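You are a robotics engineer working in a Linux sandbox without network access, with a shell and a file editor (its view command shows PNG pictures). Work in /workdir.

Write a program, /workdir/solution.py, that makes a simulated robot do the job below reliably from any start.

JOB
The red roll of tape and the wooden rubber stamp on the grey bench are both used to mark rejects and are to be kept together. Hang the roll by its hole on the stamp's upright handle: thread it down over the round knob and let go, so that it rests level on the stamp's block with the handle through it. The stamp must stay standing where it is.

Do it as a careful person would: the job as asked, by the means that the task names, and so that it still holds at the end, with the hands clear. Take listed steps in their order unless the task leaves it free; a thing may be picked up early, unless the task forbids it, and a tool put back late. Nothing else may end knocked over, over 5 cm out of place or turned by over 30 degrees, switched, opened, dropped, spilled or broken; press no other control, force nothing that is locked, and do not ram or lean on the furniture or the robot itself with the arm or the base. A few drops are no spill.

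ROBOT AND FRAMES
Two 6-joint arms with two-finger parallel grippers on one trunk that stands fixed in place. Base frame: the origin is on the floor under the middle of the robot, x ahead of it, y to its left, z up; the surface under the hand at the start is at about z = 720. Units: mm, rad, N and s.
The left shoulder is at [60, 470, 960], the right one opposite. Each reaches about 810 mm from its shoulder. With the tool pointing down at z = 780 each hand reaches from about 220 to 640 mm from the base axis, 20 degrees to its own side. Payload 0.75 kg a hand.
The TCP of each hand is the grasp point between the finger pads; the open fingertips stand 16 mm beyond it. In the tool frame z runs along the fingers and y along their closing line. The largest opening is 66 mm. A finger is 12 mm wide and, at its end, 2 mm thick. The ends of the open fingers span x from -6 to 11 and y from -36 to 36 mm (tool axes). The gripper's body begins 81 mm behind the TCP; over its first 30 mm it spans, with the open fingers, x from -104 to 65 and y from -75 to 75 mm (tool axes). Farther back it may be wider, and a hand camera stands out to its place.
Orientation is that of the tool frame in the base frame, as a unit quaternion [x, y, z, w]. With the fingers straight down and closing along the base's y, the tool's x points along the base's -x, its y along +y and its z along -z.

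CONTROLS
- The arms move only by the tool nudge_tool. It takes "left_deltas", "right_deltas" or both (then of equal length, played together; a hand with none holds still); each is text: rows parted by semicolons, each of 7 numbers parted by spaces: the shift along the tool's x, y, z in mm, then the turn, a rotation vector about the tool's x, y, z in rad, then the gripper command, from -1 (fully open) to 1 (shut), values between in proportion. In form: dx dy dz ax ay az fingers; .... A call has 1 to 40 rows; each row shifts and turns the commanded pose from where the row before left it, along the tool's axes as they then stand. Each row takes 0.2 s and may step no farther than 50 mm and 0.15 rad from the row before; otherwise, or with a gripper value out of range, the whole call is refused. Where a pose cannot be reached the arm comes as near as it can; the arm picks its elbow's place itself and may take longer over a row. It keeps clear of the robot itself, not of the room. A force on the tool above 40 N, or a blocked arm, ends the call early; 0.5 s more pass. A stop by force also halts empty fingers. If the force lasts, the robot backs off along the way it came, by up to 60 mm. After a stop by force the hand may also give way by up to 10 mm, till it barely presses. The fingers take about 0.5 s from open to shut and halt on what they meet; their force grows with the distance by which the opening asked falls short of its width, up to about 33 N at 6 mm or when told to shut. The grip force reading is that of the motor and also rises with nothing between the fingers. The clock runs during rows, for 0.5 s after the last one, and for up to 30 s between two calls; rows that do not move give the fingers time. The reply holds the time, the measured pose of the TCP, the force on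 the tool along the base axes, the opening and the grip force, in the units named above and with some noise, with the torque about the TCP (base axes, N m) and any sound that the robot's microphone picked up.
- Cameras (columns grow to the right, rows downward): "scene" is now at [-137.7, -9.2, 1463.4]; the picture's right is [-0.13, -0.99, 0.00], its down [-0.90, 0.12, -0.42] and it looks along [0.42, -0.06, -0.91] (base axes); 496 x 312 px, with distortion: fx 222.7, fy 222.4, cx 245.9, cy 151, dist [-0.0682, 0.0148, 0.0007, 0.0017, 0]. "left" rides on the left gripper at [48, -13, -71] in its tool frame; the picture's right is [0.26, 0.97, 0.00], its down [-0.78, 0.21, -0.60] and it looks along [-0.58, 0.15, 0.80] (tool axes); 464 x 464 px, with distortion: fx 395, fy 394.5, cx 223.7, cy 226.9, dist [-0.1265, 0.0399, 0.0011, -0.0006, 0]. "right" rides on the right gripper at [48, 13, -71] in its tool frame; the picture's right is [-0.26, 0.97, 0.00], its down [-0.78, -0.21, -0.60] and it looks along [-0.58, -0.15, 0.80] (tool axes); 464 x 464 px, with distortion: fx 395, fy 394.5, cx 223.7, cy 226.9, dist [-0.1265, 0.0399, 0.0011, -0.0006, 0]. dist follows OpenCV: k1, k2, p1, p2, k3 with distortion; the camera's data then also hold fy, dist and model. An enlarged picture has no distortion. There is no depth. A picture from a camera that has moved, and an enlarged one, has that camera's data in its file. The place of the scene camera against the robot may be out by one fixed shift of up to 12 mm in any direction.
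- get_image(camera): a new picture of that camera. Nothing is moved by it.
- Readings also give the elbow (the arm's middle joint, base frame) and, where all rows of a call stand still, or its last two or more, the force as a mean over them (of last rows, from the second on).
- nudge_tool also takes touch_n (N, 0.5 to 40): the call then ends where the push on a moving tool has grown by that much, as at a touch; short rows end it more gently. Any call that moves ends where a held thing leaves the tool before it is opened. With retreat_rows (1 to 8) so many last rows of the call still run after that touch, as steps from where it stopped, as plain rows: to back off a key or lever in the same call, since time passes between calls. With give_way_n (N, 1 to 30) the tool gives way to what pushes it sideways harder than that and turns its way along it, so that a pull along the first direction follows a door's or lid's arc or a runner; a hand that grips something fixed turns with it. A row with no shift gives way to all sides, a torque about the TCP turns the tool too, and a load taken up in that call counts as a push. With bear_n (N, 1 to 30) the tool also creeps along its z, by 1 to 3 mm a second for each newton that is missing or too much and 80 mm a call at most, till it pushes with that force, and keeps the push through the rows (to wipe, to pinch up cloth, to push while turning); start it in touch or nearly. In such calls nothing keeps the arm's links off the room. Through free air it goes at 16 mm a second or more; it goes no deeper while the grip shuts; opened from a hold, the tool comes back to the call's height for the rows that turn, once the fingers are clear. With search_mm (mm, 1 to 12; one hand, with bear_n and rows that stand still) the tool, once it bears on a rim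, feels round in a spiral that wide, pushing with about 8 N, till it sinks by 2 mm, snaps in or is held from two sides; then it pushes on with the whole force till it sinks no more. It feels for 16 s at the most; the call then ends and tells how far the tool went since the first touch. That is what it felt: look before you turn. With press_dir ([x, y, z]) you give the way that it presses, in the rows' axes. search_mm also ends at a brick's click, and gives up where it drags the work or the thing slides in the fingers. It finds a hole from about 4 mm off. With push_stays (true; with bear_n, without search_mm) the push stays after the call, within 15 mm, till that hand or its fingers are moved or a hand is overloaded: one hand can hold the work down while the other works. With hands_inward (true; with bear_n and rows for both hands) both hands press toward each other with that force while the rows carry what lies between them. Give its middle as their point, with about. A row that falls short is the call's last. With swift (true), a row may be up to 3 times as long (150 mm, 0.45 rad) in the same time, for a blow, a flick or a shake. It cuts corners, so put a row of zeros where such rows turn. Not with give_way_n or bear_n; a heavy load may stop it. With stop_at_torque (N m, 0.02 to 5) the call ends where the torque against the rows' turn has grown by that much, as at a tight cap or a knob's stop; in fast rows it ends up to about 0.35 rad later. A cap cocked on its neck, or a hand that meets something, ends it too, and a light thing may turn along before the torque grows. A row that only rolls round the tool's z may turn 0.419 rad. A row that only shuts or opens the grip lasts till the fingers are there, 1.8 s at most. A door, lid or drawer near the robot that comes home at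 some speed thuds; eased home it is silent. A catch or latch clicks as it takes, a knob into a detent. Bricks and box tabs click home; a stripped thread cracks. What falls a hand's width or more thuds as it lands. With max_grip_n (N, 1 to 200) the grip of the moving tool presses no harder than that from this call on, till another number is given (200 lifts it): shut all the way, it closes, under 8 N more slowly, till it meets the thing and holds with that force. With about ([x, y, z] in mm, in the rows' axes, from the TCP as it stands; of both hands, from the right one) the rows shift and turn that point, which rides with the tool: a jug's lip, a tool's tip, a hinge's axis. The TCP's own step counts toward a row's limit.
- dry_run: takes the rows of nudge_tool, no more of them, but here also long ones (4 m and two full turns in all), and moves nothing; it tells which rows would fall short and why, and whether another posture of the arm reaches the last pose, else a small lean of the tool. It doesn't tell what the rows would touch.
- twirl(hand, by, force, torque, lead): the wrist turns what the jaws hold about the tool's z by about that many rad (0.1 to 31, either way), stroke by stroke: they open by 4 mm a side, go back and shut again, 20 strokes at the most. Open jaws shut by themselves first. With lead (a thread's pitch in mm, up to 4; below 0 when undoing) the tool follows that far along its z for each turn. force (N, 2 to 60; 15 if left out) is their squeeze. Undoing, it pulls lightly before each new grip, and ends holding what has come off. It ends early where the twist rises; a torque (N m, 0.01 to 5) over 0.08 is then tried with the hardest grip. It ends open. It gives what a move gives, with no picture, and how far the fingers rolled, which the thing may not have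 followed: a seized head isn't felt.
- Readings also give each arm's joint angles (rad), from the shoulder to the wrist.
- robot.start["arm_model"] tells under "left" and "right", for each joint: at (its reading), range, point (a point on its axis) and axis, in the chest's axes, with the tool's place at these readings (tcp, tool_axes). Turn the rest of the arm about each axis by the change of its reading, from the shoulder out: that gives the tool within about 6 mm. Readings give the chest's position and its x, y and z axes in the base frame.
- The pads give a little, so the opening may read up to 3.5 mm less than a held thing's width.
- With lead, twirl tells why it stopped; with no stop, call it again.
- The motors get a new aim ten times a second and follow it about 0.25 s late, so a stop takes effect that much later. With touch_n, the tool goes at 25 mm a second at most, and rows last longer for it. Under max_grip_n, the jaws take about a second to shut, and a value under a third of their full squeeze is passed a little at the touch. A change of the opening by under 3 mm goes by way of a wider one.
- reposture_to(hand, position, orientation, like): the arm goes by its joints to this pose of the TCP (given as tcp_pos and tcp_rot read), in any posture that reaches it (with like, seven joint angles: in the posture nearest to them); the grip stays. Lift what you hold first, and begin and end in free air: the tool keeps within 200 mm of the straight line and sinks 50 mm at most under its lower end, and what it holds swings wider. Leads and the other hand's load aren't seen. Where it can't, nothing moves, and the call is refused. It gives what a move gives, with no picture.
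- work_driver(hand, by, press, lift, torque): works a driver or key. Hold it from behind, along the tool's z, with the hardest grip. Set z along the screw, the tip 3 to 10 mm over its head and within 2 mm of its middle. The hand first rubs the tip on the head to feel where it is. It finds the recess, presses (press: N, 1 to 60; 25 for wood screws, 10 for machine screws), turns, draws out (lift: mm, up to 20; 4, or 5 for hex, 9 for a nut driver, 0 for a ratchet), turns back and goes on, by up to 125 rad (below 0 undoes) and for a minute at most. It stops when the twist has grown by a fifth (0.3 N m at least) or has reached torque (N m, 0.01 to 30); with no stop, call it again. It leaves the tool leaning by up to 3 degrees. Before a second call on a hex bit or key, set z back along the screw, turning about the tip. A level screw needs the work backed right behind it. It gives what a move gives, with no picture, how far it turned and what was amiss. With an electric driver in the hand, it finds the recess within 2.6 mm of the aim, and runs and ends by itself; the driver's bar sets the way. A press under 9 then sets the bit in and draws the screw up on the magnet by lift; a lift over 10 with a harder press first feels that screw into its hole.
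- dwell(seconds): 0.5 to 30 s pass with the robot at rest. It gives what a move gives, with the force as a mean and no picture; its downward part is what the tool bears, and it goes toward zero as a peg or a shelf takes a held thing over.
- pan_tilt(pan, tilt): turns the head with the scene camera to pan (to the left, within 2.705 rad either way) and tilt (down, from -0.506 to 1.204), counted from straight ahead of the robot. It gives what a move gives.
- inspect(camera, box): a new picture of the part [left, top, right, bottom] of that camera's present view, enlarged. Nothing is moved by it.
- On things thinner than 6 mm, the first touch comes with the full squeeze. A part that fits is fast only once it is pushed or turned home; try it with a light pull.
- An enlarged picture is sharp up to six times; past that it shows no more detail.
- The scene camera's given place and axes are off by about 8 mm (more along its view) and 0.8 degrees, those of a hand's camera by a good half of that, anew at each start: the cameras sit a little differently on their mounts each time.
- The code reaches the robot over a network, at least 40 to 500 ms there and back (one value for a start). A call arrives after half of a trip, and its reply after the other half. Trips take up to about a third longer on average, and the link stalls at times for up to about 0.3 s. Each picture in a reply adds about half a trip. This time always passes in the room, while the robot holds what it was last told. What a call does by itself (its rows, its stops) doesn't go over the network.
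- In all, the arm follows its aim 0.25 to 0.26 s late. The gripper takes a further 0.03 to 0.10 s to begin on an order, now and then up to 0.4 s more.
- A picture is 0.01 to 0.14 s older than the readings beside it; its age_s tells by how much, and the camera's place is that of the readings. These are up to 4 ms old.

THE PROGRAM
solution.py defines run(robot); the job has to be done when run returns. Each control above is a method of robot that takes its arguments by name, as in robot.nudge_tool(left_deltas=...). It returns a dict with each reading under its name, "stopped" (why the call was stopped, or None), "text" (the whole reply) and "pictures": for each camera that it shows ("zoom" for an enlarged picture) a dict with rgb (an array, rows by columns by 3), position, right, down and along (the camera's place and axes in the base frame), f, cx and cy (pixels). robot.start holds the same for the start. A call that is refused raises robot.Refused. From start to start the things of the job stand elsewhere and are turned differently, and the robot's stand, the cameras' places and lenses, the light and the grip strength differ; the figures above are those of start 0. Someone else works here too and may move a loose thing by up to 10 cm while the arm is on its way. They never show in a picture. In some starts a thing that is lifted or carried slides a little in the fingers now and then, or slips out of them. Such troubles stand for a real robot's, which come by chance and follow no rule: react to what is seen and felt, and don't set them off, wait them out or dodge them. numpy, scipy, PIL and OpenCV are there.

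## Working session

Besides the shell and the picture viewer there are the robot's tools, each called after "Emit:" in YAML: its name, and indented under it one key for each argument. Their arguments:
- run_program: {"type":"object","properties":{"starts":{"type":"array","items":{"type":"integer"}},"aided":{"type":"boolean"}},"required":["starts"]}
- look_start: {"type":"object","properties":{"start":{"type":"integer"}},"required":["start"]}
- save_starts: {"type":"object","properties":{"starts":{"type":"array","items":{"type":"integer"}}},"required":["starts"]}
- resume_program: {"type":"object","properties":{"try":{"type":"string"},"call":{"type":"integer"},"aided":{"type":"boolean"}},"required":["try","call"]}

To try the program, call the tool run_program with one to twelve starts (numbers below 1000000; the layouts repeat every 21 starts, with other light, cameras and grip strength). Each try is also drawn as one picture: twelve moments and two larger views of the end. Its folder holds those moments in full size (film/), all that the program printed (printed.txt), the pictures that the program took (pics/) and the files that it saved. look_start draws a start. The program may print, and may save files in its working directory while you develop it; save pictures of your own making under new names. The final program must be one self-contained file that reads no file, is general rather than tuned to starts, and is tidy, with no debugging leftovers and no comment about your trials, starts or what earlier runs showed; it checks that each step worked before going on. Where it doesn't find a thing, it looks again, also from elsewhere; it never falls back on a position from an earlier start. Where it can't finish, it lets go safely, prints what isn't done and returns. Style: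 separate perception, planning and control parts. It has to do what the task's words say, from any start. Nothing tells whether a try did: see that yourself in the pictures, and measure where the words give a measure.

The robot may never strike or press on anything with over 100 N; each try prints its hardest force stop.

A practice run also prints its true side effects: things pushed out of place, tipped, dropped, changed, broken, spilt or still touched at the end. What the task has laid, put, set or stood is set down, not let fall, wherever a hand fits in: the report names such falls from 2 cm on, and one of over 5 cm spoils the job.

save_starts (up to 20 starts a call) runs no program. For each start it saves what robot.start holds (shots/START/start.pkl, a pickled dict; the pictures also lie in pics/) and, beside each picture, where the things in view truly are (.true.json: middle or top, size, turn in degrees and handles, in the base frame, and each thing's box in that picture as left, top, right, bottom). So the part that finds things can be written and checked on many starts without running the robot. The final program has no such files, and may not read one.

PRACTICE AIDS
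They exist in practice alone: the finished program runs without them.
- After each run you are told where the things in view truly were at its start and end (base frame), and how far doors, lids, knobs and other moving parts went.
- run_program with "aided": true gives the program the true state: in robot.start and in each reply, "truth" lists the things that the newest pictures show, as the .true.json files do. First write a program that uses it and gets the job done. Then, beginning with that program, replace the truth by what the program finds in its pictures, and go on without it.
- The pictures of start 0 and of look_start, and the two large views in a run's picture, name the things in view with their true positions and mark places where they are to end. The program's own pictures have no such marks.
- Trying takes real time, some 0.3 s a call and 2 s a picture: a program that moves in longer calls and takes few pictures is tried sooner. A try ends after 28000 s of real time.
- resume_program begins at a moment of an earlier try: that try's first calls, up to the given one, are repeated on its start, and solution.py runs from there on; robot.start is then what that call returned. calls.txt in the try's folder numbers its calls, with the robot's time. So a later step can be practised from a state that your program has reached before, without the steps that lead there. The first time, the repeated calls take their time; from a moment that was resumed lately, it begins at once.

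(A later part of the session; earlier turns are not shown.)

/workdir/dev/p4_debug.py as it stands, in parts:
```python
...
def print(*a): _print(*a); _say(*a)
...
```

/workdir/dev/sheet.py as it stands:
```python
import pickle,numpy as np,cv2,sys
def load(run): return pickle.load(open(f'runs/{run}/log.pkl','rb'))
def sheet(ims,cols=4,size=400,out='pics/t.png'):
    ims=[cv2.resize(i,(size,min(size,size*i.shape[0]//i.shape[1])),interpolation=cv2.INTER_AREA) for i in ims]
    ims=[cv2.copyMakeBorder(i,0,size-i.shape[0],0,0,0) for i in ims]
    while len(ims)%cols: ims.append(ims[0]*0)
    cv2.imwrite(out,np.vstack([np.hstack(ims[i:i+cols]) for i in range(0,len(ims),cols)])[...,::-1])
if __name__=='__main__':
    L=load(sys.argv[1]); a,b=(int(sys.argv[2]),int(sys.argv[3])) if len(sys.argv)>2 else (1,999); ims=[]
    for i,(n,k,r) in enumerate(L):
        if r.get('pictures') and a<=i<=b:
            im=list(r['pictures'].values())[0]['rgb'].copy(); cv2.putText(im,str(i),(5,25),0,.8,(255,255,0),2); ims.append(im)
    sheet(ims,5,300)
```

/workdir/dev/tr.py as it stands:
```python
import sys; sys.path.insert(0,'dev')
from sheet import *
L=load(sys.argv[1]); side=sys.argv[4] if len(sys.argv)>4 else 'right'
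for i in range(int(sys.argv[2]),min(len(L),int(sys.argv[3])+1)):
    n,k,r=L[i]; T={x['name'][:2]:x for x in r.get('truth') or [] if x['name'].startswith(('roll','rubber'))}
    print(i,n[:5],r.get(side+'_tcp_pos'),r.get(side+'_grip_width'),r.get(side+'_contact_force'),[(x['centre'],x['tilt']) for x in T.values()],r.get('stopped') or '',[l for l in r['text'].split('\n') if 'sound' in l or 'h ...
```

Emit:
run_program:
  starts: [0,3,4]
  aided: true

```text
start 0: the program ran to its end; ended at 72 s after 52 calls; force stops 0; side effects: none; picture: runs/011_start0/film.png
truly, at the start (base frame, mm): roll of marking tape middle [341.0, -238.0, 729.0], turned 152.0 degrees; rubber stamp middle [367.0, 25.0, 759.0], turned 157.0 degrees; test button middle [492.0, -390.0, 772.0], slid to -0.0 (shut 0.0, open 4.0); circuit board middle [517.0, -220.0, 729.0], turned -86.0 degrees; lid middle [617.0, 160.0, 930.0], turned -70.0 degrees; flash button middle [492.0, -440.0, 772.0], slid to -0.0 (shut 0.0, open 4.0); small white cup middle [517.0, 0.0, 759.0], turned -90.0 degrees; hex key middle [592.0, -260.0, 722.0], turned -85.0 degrees; battery pack middle [557.0, -100.0, 731.0], turned -80.0 degrees; water bottle middle [617.0, 160.0, 826.0], turned -70.0 degrees; tester lid middle [628.0, -470.0, 800.0], turned to -0.0 degrees (shut 0.0, open 100.0)
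truly, at the end (base frame, mm): roll of marking tape middle [365.0, 21.0, 746.0], turned 175.0 degrees; rubber stamp middle [367.0, 26.0, 759.0], turned 155.0 degrees; test button middle [492.0, -390.0, 772.0], slid to -0.0 (shut 0.0, open 4.0); flash button middle [492.0, -440.0, 772.0], slid to -0.0 (shut 0.0, open 4.0); inspect button middle [550.0, 420.0, 787.0], slid to -0.0 (shut 0.0, open 4.0); aluminium plate middle [507.0, 270.0, 721.0], turned -96.0 degrees; tester lid clamp middle [571.0, -568.0, 817.0], turned to 90.0 degrees (shut 0.0, open 90.0); circuit board middle [517.0, -220.0, 729.0], turned -86.0 degrees; reset button middle [630.0, 395.0, 787.0], slid to -0.0 (shut 0.0, open 4.0); lid middle [617.0, 160.0, 930.0], turned -70.0 degrees; tester lid middle [628.0, -470.0, 800.0], turned to -0.0 degrees (shut 0.0, open 100.0); main switch middle [550.0, 600.0, 791.0], turned to 0.0 degrees (shut 0.0, open 90.0); hex key middle [592.0, -260.0, 722.0], turned -85.0 degrees; sprung pin bed middle [630.0, -470.0, 768.0], slid to -0.0 (shut 0.0, open 1.0); aluminium plate middle [607.0, 290.0, 721.0], turned -82.0 degrees; water bottle middle [617.0, 160.0, 826.0], turned -70.0 degrees
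truly, parts that move: test button slides from 0 (shut) to 4 (open) mm: -0 at the start, -0 to -0 on the way, -0 at the end; flash button slides from 0 (shut) to 4 (open) mm: -0 at the start, -0 to -0 on the way, -0 at the end; tester lid turns from 0 (shut) to 100 (open) degrees: -0 at the start, -0 to -0 on the way, -0 at the end; inspect button slides from 0 (shut) to 4 (open) mm: -0 at the start, -0 to -0 on the way, -0 at the end; engrave button slides from 0 (shut) to 4 (open) mm: -0 at the start, -0 to -0 on the way, -0 at the end; main switch turns from 0 (shut) to 90 (open) degrees: 0 at the start, 0 to 0 on the way, 0 at the end; tester lid clamp turns from 0 (shut) to 90 (open) degrees: 90 at the start, 90 to 90 on the way, 90 at the end; sprung pin bed slides from 0 (shut) to 1 (open) mm: -0 at the start, -0 to -0 on the way, -0 at the end
Done: the roll rests level on the stamp's block, the handle through it.

start 3: the program ran to its end; ended at 364 s after 263 calls; force stops 0; side effects: none; picture: runs/011_start3/film.png
truly, at the start (base frame, mm): roll of marking tape middle [343.0, -173.0, 729.0], turned -92.0 degrees; rubber stamp middle [357.0, 215.0, 759.0], turned -57.0 degrees; circuit board middle [521.0, -120.0, 729.0], turned -86.0 degrees; test button middle [492.0, -290.0, 772.0], slid to -0.0 (shut 0.0, open 4.0); lid middle [621.0, 260.0, 930.0], turned -70.0 degrees; small white cup middle [521.0, 100.0, 759.0], turned -90.0 degrees; battery pack middle [561.0, 0.0, 731.0], turned -80.0 degrees; flash button middle [492.0, -340.0, 772.0], slid to -0.0 (shut 0.0, open 4.0); hex key middle [596.0, -160.0, 722.0], turned -85.0 degrees; water bottle middle [621.0, 260.0, 826.0], turned -70.0 degrees; aluminium plate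 middle [511.0, 370.0, 721.0], turned -96.0 degrees; tester lid middle [628.0, -370.0, 800.0], turned to -0.0 degrees (shut 0.0, open 100.0)
truly, at the end (base frame, mm): roll of marking tape middle [259.0, 50.0, 729.0], turned -102.0 degrees; rubber stamp middle [357.0, 215.0, 759.0], turned -57.0 degrees; tester lid clamp middle [571.0, -468.0, 817.0], turned to 90.0 degrees (shut 0.0, open 90.0)
truly, parts that move: test button slides from 0 (shut) to 4 (open) mm: -0 at the start, -0 to -0 on the way, -0 at the end; flash button slides from 0 (shut) to 4 (open) mm: -0 at the start, -0 to -0 on the way, -0 at the end; tester lid turns from 0 (shut) to 100 (open) degrees: -0 at the start, -0 to -0 on the way, -0 at the end; inspect button slides from 0 (shut) to 4 (open) mm: -0 at the start, -0 to -0 on the way, -0 at the end; engrave button slides from 0 (shut) to 4 (open) mm: -0 at the start, -0 to -0 on the way, -0 at the end; reset button slides from 0 (shut) to 4 (open) mm: -0 at the start, -0 to -0 on the way, -0 at the end; main switch turns from 0 (shut) to 90 (open) degrees: 0 at the start, 0 to 0 on the way, 0 at the end; tester lid clamp turns from 0 (shut) to 90 (open) degrees: 90 at the start, 90 to 90 on the way, 90 at the end
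Setback: the left arm was stopped: stopped in row 10 (left hand): the held thing left the tool; the commanded pose is now the measured one.
Setback: the roll is not in the fingers.
Setback: the left hand does not come to its place.
Setback: the left hand does not come to its place.
Setback: the left hand does not come to its place.
Setback: the left hand does not come to its place.
Setback: the roll has moved.
Setback: the roll is no longer where it was.
Setback: the roll is no longer where it was.
Setback: the roll is no longer where it was.
Not done.

start 4: the program ran to its end; ended at 97 s after 74 calls; force stops 0; side effects: none; picture: runs/011_start4/film.png
truly, at the start (base frame, mm): roll of marking tape middle [412.0, -255.0, 729.0], turned 168.0 degrees; rubber stamp middle [457.0, 82.0, 759.0], turned -31.0 degrees; lid middle [693.0, 160.0, 930.0], turned -70.0 degrees; small white cup middle [593.0, 0.0, 759.0], turned -90.0 degrees; water bottle middle [693.0, 160.0, 826.0], turned -70.0 degrees; aluminium plate middle [583.0, 270.0, 721.0], turned -96.0 degrees; battery pack middle [633.0, -100.0, 731.0], turned -80.0 degrees
truly, at the end (base frame, mm): roll of marking tape middle [455.0, 78.0, 746.0], turned -155.0 degrees; rubber stamp middle [457.0, 82.0, 759.0], turned -31.0 degrees; test button middle [642.0, -390.0, 772.0], slid to -0.0 (shut 0.0, open 4.0); aluminium plate middle [583.0, 270.0, 721.0], turned -96.0 degrees; flash button middle [642.0, -440.0, 772.0], slid to -0.0 (shut 0.0, open 4.0); circuit board middle [593.0, -220.0, 729.0], turned -86.0 degrees; inspect button middle [700.0, 420.0, 787.0], slid to -0.0 (shut 0.0, open 4.0); lid middle [693.0, 160.0, 930.0], turned -70.0 degrees; hex key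 middle [668.0, -260.0, 722.0], turned -85.0 degrees; engrave button middle [700.0, 500.0, 787.0], slid to -0.0 (shut 0.0, open 4.0)
truly, parts that move: inspect button slides from 0 (shut) to 4 (open) mm: -0 at the start, -0 to -0 on the way, -0 at the end; engrave button slides from 0 (shut) to 4 (open) mm: -0 at the start, -0 to -0 on the way, -0 at the end; test button slides from 0 (shut) to 4 (open) mm: -0 at the start, -0 to -0 on the way, -0 at the end; flash button slides from 0 (shut) to 4 (open) mm: -0 at the start, -0 to -0 on the way, -0 at the end; tester lid turns from 0 (shut) to 100 (open) degrees: -0 at the start, -0 to -0 on the way, -0 at the end; tester lid clamp turns from 0 (shut) to 90 (open) degrees: 90 at the start, 90 to 90 on the way, 90 at the end; sprung pin bed slides from 0 (shut) to 1 (open) mm: -0 at the start, -0 to -0 on the way, -0 at the end
Setback: the roll has moved.
Done: the roll rests level on the stamp's block, the handle through it.
```

```bash
cd /workdir; cat runs/011_start0/dbg.txt | cut -c1-190 | grep -v "track roll \[" | tail -52
```

```text
[2 5s] move right [ 330.  -375.9  990. ] err [-1.4  0.5  2.8] T 
[5 6s] find roll [ 332.  -230.3  738.9] ax[ 1.8 -0.4] m0.97 o0.91 s0.92 sd4.2/1.1
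[5 6s] find stamp [355.8  30.8 744. ] ax[ 0.2 -0. ] m0.98 o0.91 s0.93 sd5.2/0.8
[6 11s] move right [ 318.9 -198.8  850. ] err [ 0.4 -2.6 -6.9] T 
[7 11s] fingers [ 3.2  1.4 -0.2]
[7 11s] find roll [ 343.  -235.3  725.9] ax[-2.1 -0.8] m0.97 o0.96 s0.98 sd0.3/0.6
[9 15s] move right [ 314.7 -261.5  860. ] err [-0.8  2.1  3.2] T 
[10 17s] move right [ 314.7 -261.5  808.1] err [-0.6 -1.9 -3.2] T [([341.0, -238.0, 729.0], 0), ([367.0, 25.0, 759.0], 0)]
[12 19s] move right [ 317.8 -260.5  782.5] err [0.4 0.2 0. ] T [([341.0, -238.0, 729.0], 0), ([367.0, 25.0, 759.0], 0)]
[14 21s] move right [ 317.7 -259.7  763.6] err [ 1.2 -0.1 -0.1] T [([341.0, -238.0, 729.0], 0), ([367.0, 25.0, 759.0], 0)]
[16 23s] move right [ 317.4 -259.1  749.4] err [ 0.6 -0.9 -0.4] T [([341.0, -238.0, 729.0], 0), ([367.0, 25.0, 759.0], 0)]
[18 25s] move right [ 317.5 -259.1  737.4] err [-0.1  1.4  0.1] T [([341.0, -238.0, 729.0], 0), ([367.0, 25.0, 759.0], 0)]
[21 29s] move right [ 318.4 -257.1  757.6] err [1.1 1.1 3.3] T [([344.0, -238.0, 753.0], 1), ([367.0, 25.0, 759.0], 0)]
[22 29s] track roll None [ 343.2 -231.1  749.4] ax[-1.  -0.7] m0.30 o0.79 s0.31 sd0.0/0.0
[22 29s]    grip [ 0.5 32.9 12.8] [ 0.4 -0.1] w 11.8 Troll [344.0, -238.0, 753.0] 1 
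[23 32s] move right [ 319.1 -255.8  860. ] err [-1.1 -0.1 -0.2] T 
[24 35s] move right [358.2  47.9 873. ] err [ -1.1  -3.3 -13.4] T 
[25 35s] find stamp [362.   32.8 731.9] ax[ 1.6 -0.7] m0.99 o0.98 s0.97 sd0.5/0.3
[26 38s] move right [351.5  -5.  849.2] err [1.2 0.8 3.5] T 
[27 39s] move right [351.5  -5.  837.2] err [-0.   0.   0.5] T 
[28 39s]    grip [ 0.5 32.9 12.8] [ 0.4 -0.1] w 11.8 Troll [365.0, 21.0, 839.0] 20 REL [  0.3   3.7 104.7] err [ 0.3 -0.7  2.7] lean 20.2 st [367.0, 25.0, 759.0] 0
[28 39s] track stamp [365.4  30.4 736.3] ax[0.4 0.7] m0.96 o0.96 s0.39 sd0.5/0.3 
[29 41s] move right [351.3  -5.8 829.2] err [ 0.   0.1 -0.6] T 
[30 41s]    grip [ 0.5 32.9 12.8] [ 0.4 -0.1] w 11.8 Troll [364.0, 21.0, 830.0] 20 REL [ 0.6  3.4 91.2] err [-0.3 -1.5 -1.8] lean 19.8 st [367.0, 25.0, 759.0] 0
[30 41s] track stamp [364.6  30.2 737.6] ax[0.2 0.3] m0.89 o0.93 s0.42 sd0.4/0.3 
[31 43s] move right [350.5  -5.9 818.5] err [ 1.6 -0.2  1.2] T 
[32 43s]    grip [ 0.5 32.9 12.8] [ 0.4 -0.1] w 11.8 Troll [365.0, 20.0, 821.0] 20 REL [-1.5  2.8 81.3] err [-1.1 -2.6 -2.7] lean 20.1 st [367.0, 25.0, 759.0] 0
[32 43s] track stamp [364.2  30.5 737.9] ax[0.2 0.2] m0.76 o0.94 s0.44 sd0.4/0.3 
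[33 46s] move right [350.   -5.7 802.8] err [ 0.8  0.5 -0.5] T [([364.0, 21.0, 803.0], 20), ([367.0, 25.0, 759.0], 0)]
[34 46s]    grip [ 0.5 32.9 12.8] [ 0.4 -0.1] w 11.8 Troll [364.0, 21.0, 803.0] 20 REL [-0.1  2.7 63.5] err [-1.  -2.2 -2.5] lean 19.8 st [367.0, 25.0, 759.0] 0
[34 46s] still True 0.88
[35 48s] move right [350.1  -5.7 790.7] err [ 0.6  0.6 -0.1] T [([364.0, 21.0, 792.0], 20), ([367.0, 25.0, 759.0], 0)]
[36 48s]    grip [ 0.5 32.9 12.8] [ 0.4 -0.1] w 11.8 Troll [364.0, 21.0, 792.0] 20 REL [-0.1  2.6 51.6] err [-1.  -2.3 -3.4] lean 19.9 st [367.0, 25.0, 759.0] 0
[36 48s] still True 0.89
[37 50s] move right [350.1  -5.6 778.5] err [-0.4  0.2  0.3] T [([363.0, 20.0, 780.0], 20), ([367.0, 25.0, 759.0], 0)]
[38 50s]    grip [ 0.5 32.9 12.8] [ 0.4 -0.1] w 11.8 Troll [363.0, 20.0, 780.0] 20 REL [ 0.4  3.7 40.4] err [-1.  -2.6 -2.6] lean 20.4 st [367.0, 25.0, 759.0] 0
[38 50s] still True 0.96
[39 52s] move right [350.1  -5.6 766.4] err [-1.8 -0.1 -0.1] T [([362.0, 20.0, 768.0], 20), ([367.0, 25.0, 759.0], 0)]
[40 52s]    grip [ 0.5 32.9 12.8] [ 0.4 -0.1] w 11.8 Troll [362.0, 20.0, 768.0] 20 REL [ 1.9  4.5 27.8] err [-0.4 -2.2 -3.2] lean 20.1 st [367.0, 25.0, 759.0] 0
[40 52s] still True 0.89
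[41 54s] move right [350.1  -5.6 754.2] err [-0.6 -0.8 -0.7] T [([363.0, 19.0, 755.0], 20), ([367.0, 25.0, 759.0], 0)]
[42 54s]    grip [ 1.2 33.7  8.9] [ 0.2 -5.2] w 11.8 Troll [363.0, 20.0, 755.0] 20 REL [ 1.3  5.1 18.9] err [-0.1 -1.1  0.9] lean 25.2 st [367.0, 25.0, 759.0] 0
[42 54s] still True 0.9
[45 59s] move right [349.9  -7.7 765.7] err [1.1 1.1 1.5] T [([365.0, 21.0, 746.0], 0), ([367.0, 26.0, 759.0], 0)]
[46 60s] move right [348.5 -10.5 783.4] err [ 0.2  0.1 -1. ] T [([365.0, 21.0, 746.0], 0), ([367.0, 26.0, 759.0], 0)]
[47 63s] move right [346.3 -15.2 813. ] err [-0.9  0.8  1.7] T [([365.0, 21.0, 746.0], 0), ([367.0, 26.0, 759.0], 0)]
[48 65s] move right [345.4 -14.4 860. ] err [ 0.4 -1.1 -1.6] T 
[50 68s] move right [323.9  20.1 850. ] err [-0.3  1.5 -2. ] T 
[51 68s] track stamp [362.1  32.3 738.9] ax[ 0.8 -1.1] m0.99 o0.97 s0.80 sd0.5/0.4 
[51 68s] RESULT [ 3.1 -4.8  5.9] 1.5 T rel[-0.3  5.4  9. ] tilt 0 st[367.0, 26.0, 759.0] 0
[52 72s] move right [ 330.  -375.9  990. ] err [-4.4  0.8  6.4] T 
[52 72s] Done: the roll rests level on the stamp's block, the handle through it.
```

```bash
cd /workdir; cat runs/011_start3/dbg.txt | cut -c1-175 | sed -n 32,135p | sed 's/, (\[357.0, 215.0, 759.0\], 0)//'
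```

```text
[31 44s] move right [314.9 -15.3 754.6] err [-0.  -0.   0.3] T [([342.0, 5.0, 741.0], 1)]
[32 44s] track roll [343.2   0.2 740.3] ax[ 0. -0.] m0.94 o0.98 s0.51 sd0.0/0.0 
[32 44s] track roll [343.2   0.2 740.2] ax[ 0.2 -0. ] m0.93 o0.98 s0.51 sd0.2/0.3 
[32 44s]    grip [ 1.2 32.8 13.9] [-1.  -1.4] w 12.0 Troll [342.0, 5.0, 741.0] 1 
[33 47s] move right [314.9 -15.3 741.6] err [0.2 1.1 1.6] T [([342.0, 6.0, 729.0], 1)]
[35 50s] move right [315.7 -13.5 755.6] err [-0.6 -1.  -4.1] T [([342.0, 6.0, 729.0], 0)]
[36 52s] move right [315.9 -13.3 773.6] err [ 0.2 -0.7 -1.1] T [([342.0, 6.0, 729.0], 0)]
[37 55s] move right [316.1 -12.9 803.6] err [2.2 0.7 1.9] T [([342.0, 6.0, 729.0], 0)]
[38 56s] move right [318.3 -12.2 860. ] err [ 0.  -0.6 -1. ] T 
[40 63s] move right [ 329.9 -376.   990. ] err [-0.6 -0.4  3.7] T 
[41 67s] move left [330.  -39.2 850. ] err [ -4.   -2.8 -10.3] T 
[42 67s] fingers [ 0.8 -3.6  0.6]
[42 67s] find roll [335.9   4.2 725.6] ax[2.6 2.5] m0.98 o0.96 s0.98 sd0.3/0.7
[44 72s] move left [315.5  32.  860. ] err [ 0.1 -0.  -2.6] T 
[45 73s] move left [315.5  32.  810.8] err [ 1.6 -1.7  4.9] T [([342.0, 6.0, 729.0], 0)]
[46 73s] track roll [343.3   8.  727.4] ax[-0. -0.] m0.98 o0.97 s0.63 sd0.3/0.4 
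[47 76s] move left [317.8  30.9 784.9] err [-1.4  0.9  0.3] T [([342.0, 6.0, 729.0], 0)]
[48 76s] track roll [343.7   8.  726.5] ax[-0.5 -0. ] m0.98 o0.98 s0.50 sd0.3/0.4 
[49 78s] move left [318.2  31.  765. ] err [-1.7  0.6  1.3] T [([342.0, 6.0, 729.0], 0)]
[50 78s] track roll [343.7   8.1 726.8] ax[-0.6 -0.3] m0.99 o0.98 s0.40 sd0.2/0.4 
[51 80s] move left [318.2  31.  751.3] err [-0.9 -0.3 -0.2] T [([342.0, 6.0, 729.0], 0)]
[52 80s] track roll [343.4   7.3 727.2] ax[-0.3 -0.2] m0.83 o0.96 s0.38 sd0.2/0.2 
[53 82s] move left [317.9  30.3 739.7] err [-0.  -0.3  0.2] T [([342.0, 6.0, 729.0], 0)]
[54 82s] track roll [343.4   7.  727.8] ax[-0.3 -0.2] m0.78 o0.95 s0.39 sd0.3/0.2 
[56 86s] move left [318.3  29.3 759.7] err [-1.   1.5 -5.5] T [([344.0, 10.0, 743.0], 0)]
[57 86s] track roll None [344.    7.3 741.8] ax[ 0.2 -0.2] m0.12 o0.78 s0.30 sd0.0/0.0
[57 86s] track roll [345.1  10.2 742.6] ax[-1.1 -0.3] m1.00 o0.98 s0.37 sd0.5/0.5 
[57 86s]    grip [  0.5 -33.3  11.7] [0.8 1. ] w 12.1 Troll [344.0, 10.0, 743.0] 0 
[58 90s] Setback: the left arm was stopped: stopped in row 10 (left hand): the held thing left the tool; the commanded pose is now the measured one.
[59 90s] track roll None None
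[59 90s] track roll None [341.3   8.5 849.1] ax[-0.6 -0.2] m0.00 o0.00 s0.00 sd6.0/11.5
[59 90s] track roll None [337.  -1. 864.] ax[32.6 -7.4] m0.36 o0.00 s0.00 sd5.3/9.6
[59 90s] track roll None [329.7  -4.3 898.7] ax[ 46.3 -16.2] m1.00 o0.02 s0.00 sd5.0/8.0
[59 90s] track roll None [325.7  -7.2 896.6] ax[39.3 33.3] m0.00 o0.17 s0.03 sd5.5/9.9
[59 90s] track roll None [337.7   6.7 872.5] ax[ 34.6 -32.5] m0.00 o0.00 s0.00 sd5.2/11.3
[61 94s] Setback: the roll is not in the fingers.
[62 97s] move left [330.1 376.  990. ] err [-1.2  1.9  3.3] T 
[65 99s] find roll [270.3  48.8 734.5] ax[1.3 0.3] m0.99 o0.95 s0.86 sd3.6/1.1
[65 99s] find stamp [367.6 211.1 745.6] ax[-0.4  0.1] m0.98 o0.91 s0.92 sd5.0/0.7
[66 104s] move left [258.5  10.3 850. ] err [-3.4 -4.5  1.5] T 
[67 104s] find roll [258.1  52.1 728.8] ax[-0.1  0.1] m0.94 o0.96 s0.98 sd0.3/0.4
[69 108s] move left [235.   77.7 860. ] err [-2.6  0.7 -2.6] T 
[70 110s] move left [235.   77.7 811.4] err [-0.8 -1.6  0. ] T [([259.0, 50.0, 729.0], 0)]
[71 110s] track roll [260.6  52.  726.8] ax[-0.1 -0.3] m0.99 o0.98 s0.61 sd0.3/0.4 
[72 112s] move left [237.7  77.5 784.3] err [-0.3  1.6  0.7] T [([259.0, 50.0, 729.0], 0)]
[73 112s] track roll [261.2  51.6 726.6] ax[-0.4 -0.2] m0.99 o0.98 s0.49 sd0.3/0.4 
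[74 114s] move left [238.2  77.1 765.1] err [ 0.7 -1.2  0.6] T [([259.0, 50.0, 729.0], 0)]
[75 114s] track roll [261.4  51.3 726.5] ax[-0.5 -0.4] m0.96 o0.97 s0.45 sd0.2/0.4 
[76 116s] move left [238.5  76.8 751. ] err [ 0.4 -0.2  2.1] T [([259.0, 50.0, 729.0], 0)]
[77 116s] track roll [261.3  50.9 726.8] ax[-0.3 -0.3] m0.85 o0.95 s0.37 sd0.2/0.2 
[78 118s] move left [238.4  76.4 739.3] err [ 0.6  0.1 13.3] T [([259.0, 50.0, 729.0], 0)]
[79 118s] track roll [261.3  50.9 726.8] ax[-0.3 -0.3] m0.86 o0.96 s0.37 sd0.2/0.2 
[80 120s] move left [238.4  76.4 765.3] err [ 0.2  0.9 -2.5] T [([259.0, 50.0, 729.0], 0)]
[81 120s] track roll [261.4  51.2 726.5] ax[-0.5 -0.4] m0.96 o0.98 s0.40 sd0.2/0.4 
[82 122s] move left [238.4  76.7 751. ] err [ 1.  -0.1  9.1] T [([259.0, 50.0, 729.0], 0)]
[83 122s] track roll [261.3  50.9 726.5] ax[-0.5 -0.5] m0.94 o0.97 s0.41 sd0.2/0.4 
[84 123s] move left [238.4  76.4 739. ] err [ 0.9  0.6 20.7] T [([259.0, 50.0, 729.0], 0)]
[85 123s] track roll [261.3  50.9 726.5] ax[-0.5 -0.5] m0.94 o0.97 s0.40 sd0.2/0.4 
[86 125s] move left [238.3  76.4 765. ] err [-0.   3.3 -3.6] T [([259.0, 50.0, 729.0], 0)]
[87 125s] track roll [261.4  51.2 726.6] ax[-0.5 -0.4] m0.96 o0.97 s0.34 sd0.3/0.4 
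[88 126s] move left [238.5  76.7 751.1] err [0.6 0.4 9.5] T [([259.0, 50.0, 729.0], 0)]
[89 126s] track roll [261.2  51.1 726.5] ax[-0.5 -0.5] m0.94 o0.97 s0.40 sd0.2/0.4 
[90 128s] move left [238.3  76.6 739. ] err [ 0.7  0.6 21.2] T [([259.0, 50.0, 729.0], 0)]
[91 128s] track roll [261.2  51.2 726.5] ax[-0.5 -0.5] m0.95 o0.97 s0.39 sd0.2/0.4 
[92 130s] move left [238.3  76.7 765. ] err [-0.9  1.4 -3.2] T [([259.0, 50.0, 729.0], 0)]
[93 130s] track roll [261.2  51.2 726.7] ax[-0.5 -0.5] m0.97 o0.97 s0.37 sd0.2/0.4 
[94 132s] move left [238.3  76.6 751.2] err [ 0.4 -0.   9.9] T [([259.0, 50.0, 729.0], 0)]
[95 132s] track roll [261.4  51.1 726.4] ax[-0.5 -0.5] m0.95 o0.96 s0.41 sd0.2/0.4 
[96 133s] move left [238.5  76.6 738.9] err [ 0.1  0.3 21.8] T [([259.0, 50.0, 729.0], 0)]
[97 133s] track roll [261.5  51.2 726.4] ax[-0.5 -0.5] m0.95 o0.96 s0.39 sd0.2/0.4 
[97 133s] Setback: the left hand does not come to its place.
[98 135s] move left [240.   76.7 772.3] err [-0.3 -2.  -5.3] T [([259.0, 50.0, 729.0], 0)]
[99 137s] move left [240.   76.7 790.3] err [ 2.2 -5.6  1. ] T [([259.0, 50.0, 729.0], 0)]
[100 139s] move left [240.   76.8 820.3] err [ 2.6 -6.3 -0.3] T 
[101 141s] move left [242.6  70.5 860. ] err [  5.5 -13.5  -2.1] T 
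[103 145s] move left [244.7   8.7 850. ] err [-0.7  4.8 -5.5] T 
[104 145s] find roll [258.1  52.4 728.8] ax[-0.  -0.2] m0.97 o0.97 s0.99 sd0.3/0.4
[106 149s] move left [235.1  77.5 860. ] err [ 1.9 -1.3 12.1] T 
[107 150s] move left [235.1  77.5 811.2] err [-5.9 15.5  5.2] T [([259.0, 50.0, 729.0], 0)]
[108 150s] track roll [261.6  51.9 725.6] ax[-0.   0.1] m0.97 o0.98 s0.55 sd0.4/0.4 
[109 153s] move left [238.7  77.4 783.1] err [-3.2  6.3 -2.8] T [([259.0, 50.0, 729.0], 0)]
[110 153s] track roll [261.5  51.6 725.9] ax[-0.5 -0.1] m0.99 o0.99 s0.39 sd0.3/0.4 
[111 156s] move left [238.6  77.1 764.4] err [-1.1  2.9 -0.9] T [([259.0, 50.0, 729.0], 0)]
[112 156s] track roll [261.5  51.3 726.2] ax[-0.5 -0.3] m0.95 o0.97 s0.36 sd0.2/0.4 
[113 157s] move left [238.6  76.8 750.7] err [-0.8  2.2  8.4] T [([259.0, 50.0, 729.0], 0)]
[114 157s] track roll [261.3  51.1 726.3] ax[-0.5 -0.4] m0.93 o0.97 s0.36 sd0.2/0.4 
[115 159s] move left [238.4  76.6 738.8] err [-0.3  1.9 20.1] T [([259.0, 50.0, 729.0], 0)]
[116 159s] track roll [261.2  51.  726.4] ax[-0.5 -0.5] m0.94 o0.97 s0.37 sd0.2/0.4 
[117 161s] move left [238.3  76.5 764.9] err [ 4.2 -8.6  3.2] T [([259.0, 50.0, 729.0], 0)]
[118 161s] track roll [261.   51.  727.1] ax[-0.3 -0.5] m0.96 o0.98 s0.64 sd0.2/0.3 
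[119 162s] move left [238.   76.4 751.6] err [-0.7  1.   9.2] T [([259.0, 50.0, 729.0], 0)]
[120 162s] track roll [261.4  50.7 726.3] ax[-0.6 -0.5] m0.93 o0.97 s0.38 sd0.2/0.4 
[121 164s] move left [238.5  76.2 738.8] err [-1.7  1.9 21.5] T [([259.0, 50.0, 729.0], 0)]
[122 164s] track roll [261.4  50.7 726.2] ax[-0.5 -0.5] m0.93 o0.97 s0.37 sd0.2/0.4 
[123 166s] move left [238.5  76.2 764.7] err [ 2.  -5.5  2.2] T [([259.0, 50.0, 729.0], 0)]
[124 166s] track roll [261.   50.9 726.7] ax[-0.4 -0.5] m0.96 o0.97 s0.56 sd0.2/0.3 
[125 167s] move left [238.   76.4 751.2] err [-1.   1.5  9.1] T [([259.0, 50.0, 729.0], 0)]
[126 167s] track roll [261.2  51.2 726.3] ax[-0.5 -0.5] m0.94 o0.97 s0.36 sd0.2/0.4 
[127 169s] move left [238.3  76.7 738.8] err [-1.8  2.2 20.7] T [([259.0, 50.0, 729.0], 0)]
[128 169s] track roll [261.3  51.1 726.4] ax[-0.6 -0.5] m0.93 o0.97 s0.34 sd0.3/0.4 
[129 170s] move left [238.4  76.6 764.9] err [  3.6 -10.    4.6] T [([259.0, 50.0, 729.0], 0)]
[130 170s] track roll [260.7  51.  727.2] ax[-0.2 -0.5] m0.97 o0.97 s0.67 sd0.2/0.3 
[131 172s] move left [237.8  76.5 751.7] err [-3.   8.8  4.1] T [([259.0, 50.0, 729.0], 0)]
[132 172s] track roll [261.4  51.2 726.7] ax[-0.4 -0. ] m1.00 o0.98 s0.27 sd0.4/0.3 
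```

View /workdir/runs/011_start3/film.png

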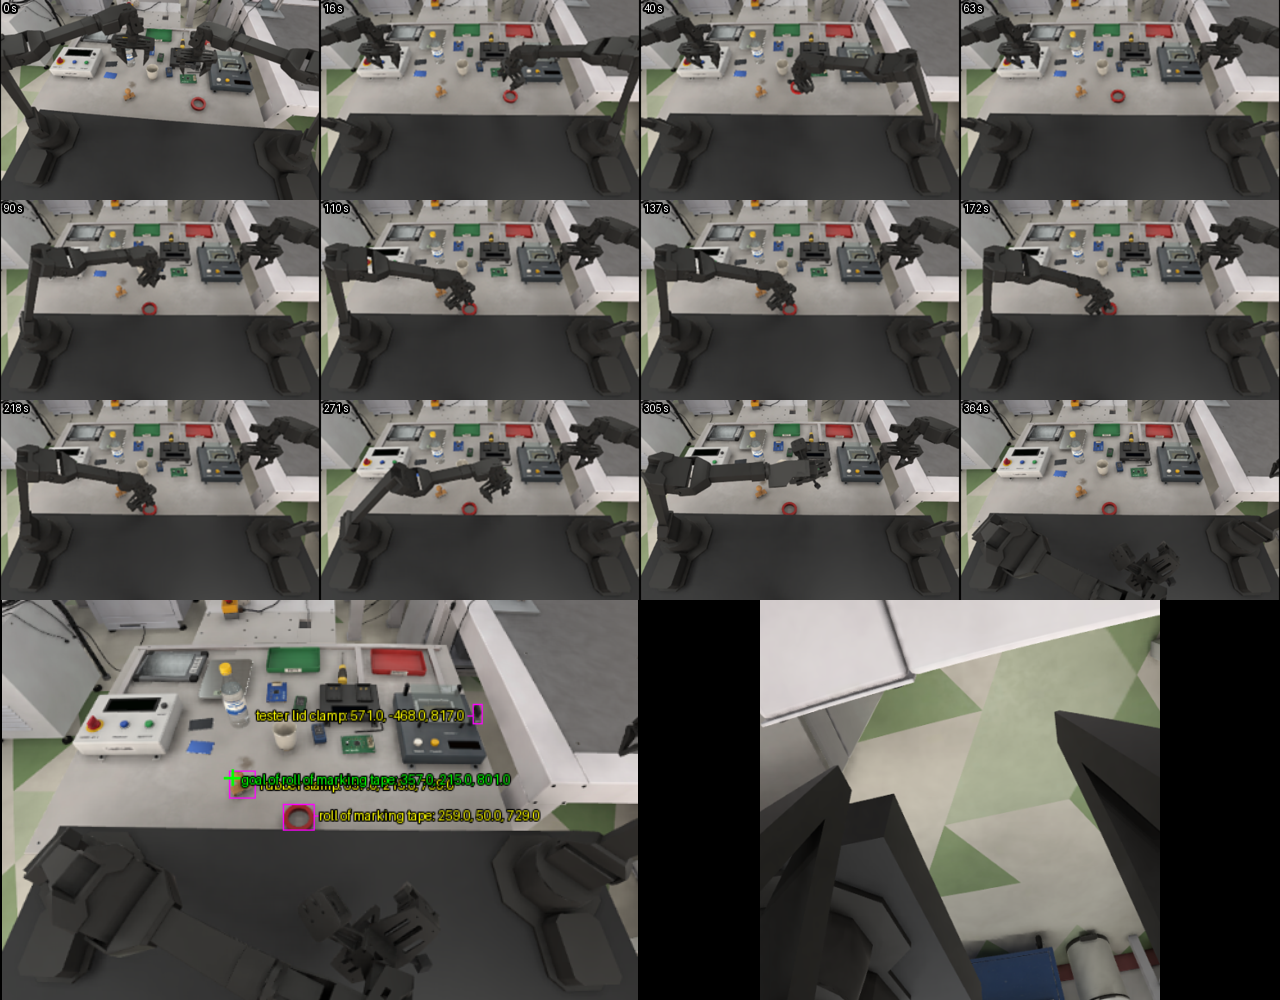

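```bash
cd /workdir; cat > dev/notes.py <<'EOF'
import sys,re; sys.path.insert(0,'dev')
from sheet import load
for d in sys.argv[1:]:
    L=load(d)
    for i,(n,k,r) in enumerate(L[1:],1):
        if n in('get_image','inspect'): continue
        for l in r['text'].split('\n'):
            if not re.match(r'(clock|left_|right_|chest|head pan|left joints|right joints|truth|\s*$)',l): print(d,i,n,l[:330])
EOF
python3 dev/notes.py 011_start3 | head -14; python3 dev/tr.py 011_start3 74 90 left | grep nudge | cut -c1-100; python3 - <<'EOF'
import sys; sys.path.insert(0,'dev')
from sheet import load
L=load('011_start3')
print(L[78][2]['text'][:500]); print(L[0][2]['arm_model']['left']); print([k for k in L[78][2]])
EOF
```

```text
011_start3 58 nudge_tool stopped in row 10 (left hand): the held thing left the tool; the commanded pose is now the measured one
011_start3 76 nudge_tool left hand out of reach, approached as far as the arm can: row 2 (row 2: the arm would meet the robot's body; short by 3.0 mm and 0.0 rad)
011_start3 78 nudge_tool left hand out of reach, approached as far as the arm can: row 1 (row 1: the arm would meet the robot's body; short by 6.0 mm and 0.0 rad)
011_start3 82 nudge_tool left hand out of reach, approached as far as the arm can: row 2 (row 2: the arm would meet the robot's body; short by 6.0 mm and 0.0 rad)
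011_start3 84 nudge_tool left hand out of reach, approached as far as the arm can: row 1 (row 1: the arm would meet the robot's body; short by 7.0 mm and 0.0 rad)
011_start3 88 nudge_tool left hand out of reach, approached as far as the arm can: row 2 (row 2: the arm would meet the robot's body; short by 5.0 mm and 0.0 rad)
011_start3 90 nudge_tool left hand out of reach, approached as far as the arm can: row 1 (row 1: the arm would meet the robot's body; short by 9.0 mm and 0.0 rad)
011_start3 94 nudge_tool left hand out of reach, approached as far as the arm can: row 1 (row 1: the arm would meet the robot's body; short by 3.0 mm and 0.0 rad)
011_start3 96 nudge_tool left hand out of reach, approached as far as the arm can: row 1 (row 1: the arm would meet the robot's body; short by 8.0 mm and 0.0 rad)
011_start3 113 nudge_tool left hand out of reach, approached as far as the arm can: row 2 (row 2: the arm would meet the robot's body; short by 7.0 mm and 0.0 rad)
011_start3 115 nudge_tool left hand out of reach, approached as far as the arm can: row 1 (row 1: the arm would meet the robot's body; short by 7.0 mm and 0.0 rad)
011_start3 119 nudge_tool left hand out of reach, approached as far as the arm can: row 1 (row 1: the arm would meet the robot's body; short by 4.0 mm and 0.0 rad)
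011_start3 121 nudge_tool left hand out of reach, approached as far as the arm can: row 1 (row 1: the arm would meet the robot's body; short by 7.0 mm and 0.017 rad)
011_start3 125 nudge_tool left hand out of reach, approached as far as the arm can: row 1 (row 1: the arm would meet the robot's body; short by 8.0 mm and 0.017 rad)
74 nudge [238.9, 75.9, 765.7] 32.0 [-4.5, 8.3, 5.8] [([259.0, 50.0, 729.0], 0), ([357.0, 215.0, 759.
76 nudge [238.9, 76.6, 753.1] 32.0 [-6.1, 11.7, 5.1] [([259.0, 50.0, 729.0], 0), ([357.0, 215.0, 759
78 nudge [239.0, 76.5, 752.6] 32.0 [-5.5, 10.9, 5.7] [([259.0, 50.0, 729.0], 0), ([357.0, 215.0, 759
80 nudge [238.6, 77.3, 762.8] 32.0 [4.9, -10.8, -9.8] [([259.0, 50.0, 729.0], 0), ([357.0, 215.0, 75
82 nudge [239.4, 76.6, 760.1] 32.0 [1.2, -2.8, 5.2] [([259.0, 50.0, 729.0], 0), ([357.0, 215.0, 759.
84 nudge [239.3, 77.0, 759.7] 32.0 [0.1, -1.6, 5.4] [([259.0, 50.0, 729.0], 0), ([357.0, 215.0, 759.
86 nudge [238.3, 79.7, 761.4] 32.0 [3.2, -4.4, -8.5] [([259.0, 50.0, 729.0], 0), ([357.0, 215.0, 759
88 nudge [239.1, 77.1, 760.6] 32.0 [0.9, -1.2, 6.1] [([259.0, 50.0, 729.0], 0), ([357.0, 215.0, 759.
90 nudge [239.0, 77.2, 760.2] 32.0 [0.8, -1.0, 4.2] [([259.0, 50.0, 729.0], 0), ([357.0, 215.0, 759.
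clock: 117.7
left_tcp_pos: [239.0, 76.5, 752.6]
left_tcp_rot: [-0.407, 0.913, -0.012, -0.03]
left_contact_force: [-5.5, 10.9, 5.7]
left_ft_torque: [-0.03, 0.01, 0.0]
left_grip_width: 32.0
left_finger_force: 0.1
left_joint angles: [1.115, 0.616, 0.0, 1.77, 0.091, 0.737, 1.885]
left_elbow: [158.5, 274.0, 1171.1]
left hand out of reach, approached as far as the arm can: row 1 (row 1: the arm would meet the robot's body; short by 6.0 mm and 0.0 rad)
right_tcp_pos: [327.2, -377.9, 994.0]
right_tcp_ro
{'at': [0.89396, 0.2344, 0.0, 1.34739, 0.00035, 1.57115, 0.89256], 'range': [[-3.05433, 3.05433], [-1.81514, 1.22173], [0.0, 0.0], [0.03491, 3.10669], [-3.05433, 3.05433], [-1.8326, 2.19911], [-3.05433, 3.05433]], 'point': [[60.0, 470.0, -48.0], [60.0, 470.0, 0.0], [60.0, 470.0, 0.0], [139.9, 370.5, 278.0], [265.2, 214.6, 275.8], [327.8, 136.7, 274.7], [327.1, 137.6, 169.9]], 'axis': [[0.0, 0.0, -1.0], [0.7795, 0.6264, 0.0], [0.0, 0.0, 0.0], [0.7795, 0.6264, 0.0], [-0.6264, 0.7795, 0.011], [0.7795, 0.6264, -0.0004], [0.0074, -0.0086, 0.9999]], 'slides': [False, False, False, False, False, False, False], 'tcp': [326.4, 138.4, 74.9], 'tool_axes': [[-1.0, 0.0004, 0.0066], [0.0005, 1.0, 0.0086], [-0.0066, 0.0086, -0.9999]]}
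['stopped', 'text', 'clock', 'left_tcp_pos', 'left_tcp_rot', 'left_contact_force', 'left_ft_torque', 'left_grip_width', 'left_finger_force', 'left_joint angles', 'left_elbow', 'left hand out of reach, approached as far as the arm can', 'right_tcp_pos', 'right_tcp_rot', 'right_contact_force', 'right_ft_torque', 'right_grip_width', 'right_finger_force', 'right_joint angles', 'right_elbow', "left joints allow a turn about the tool's z of", 'chest position', 'chest axes', 'head pan, tilt', 'truth', 'pictures']
```

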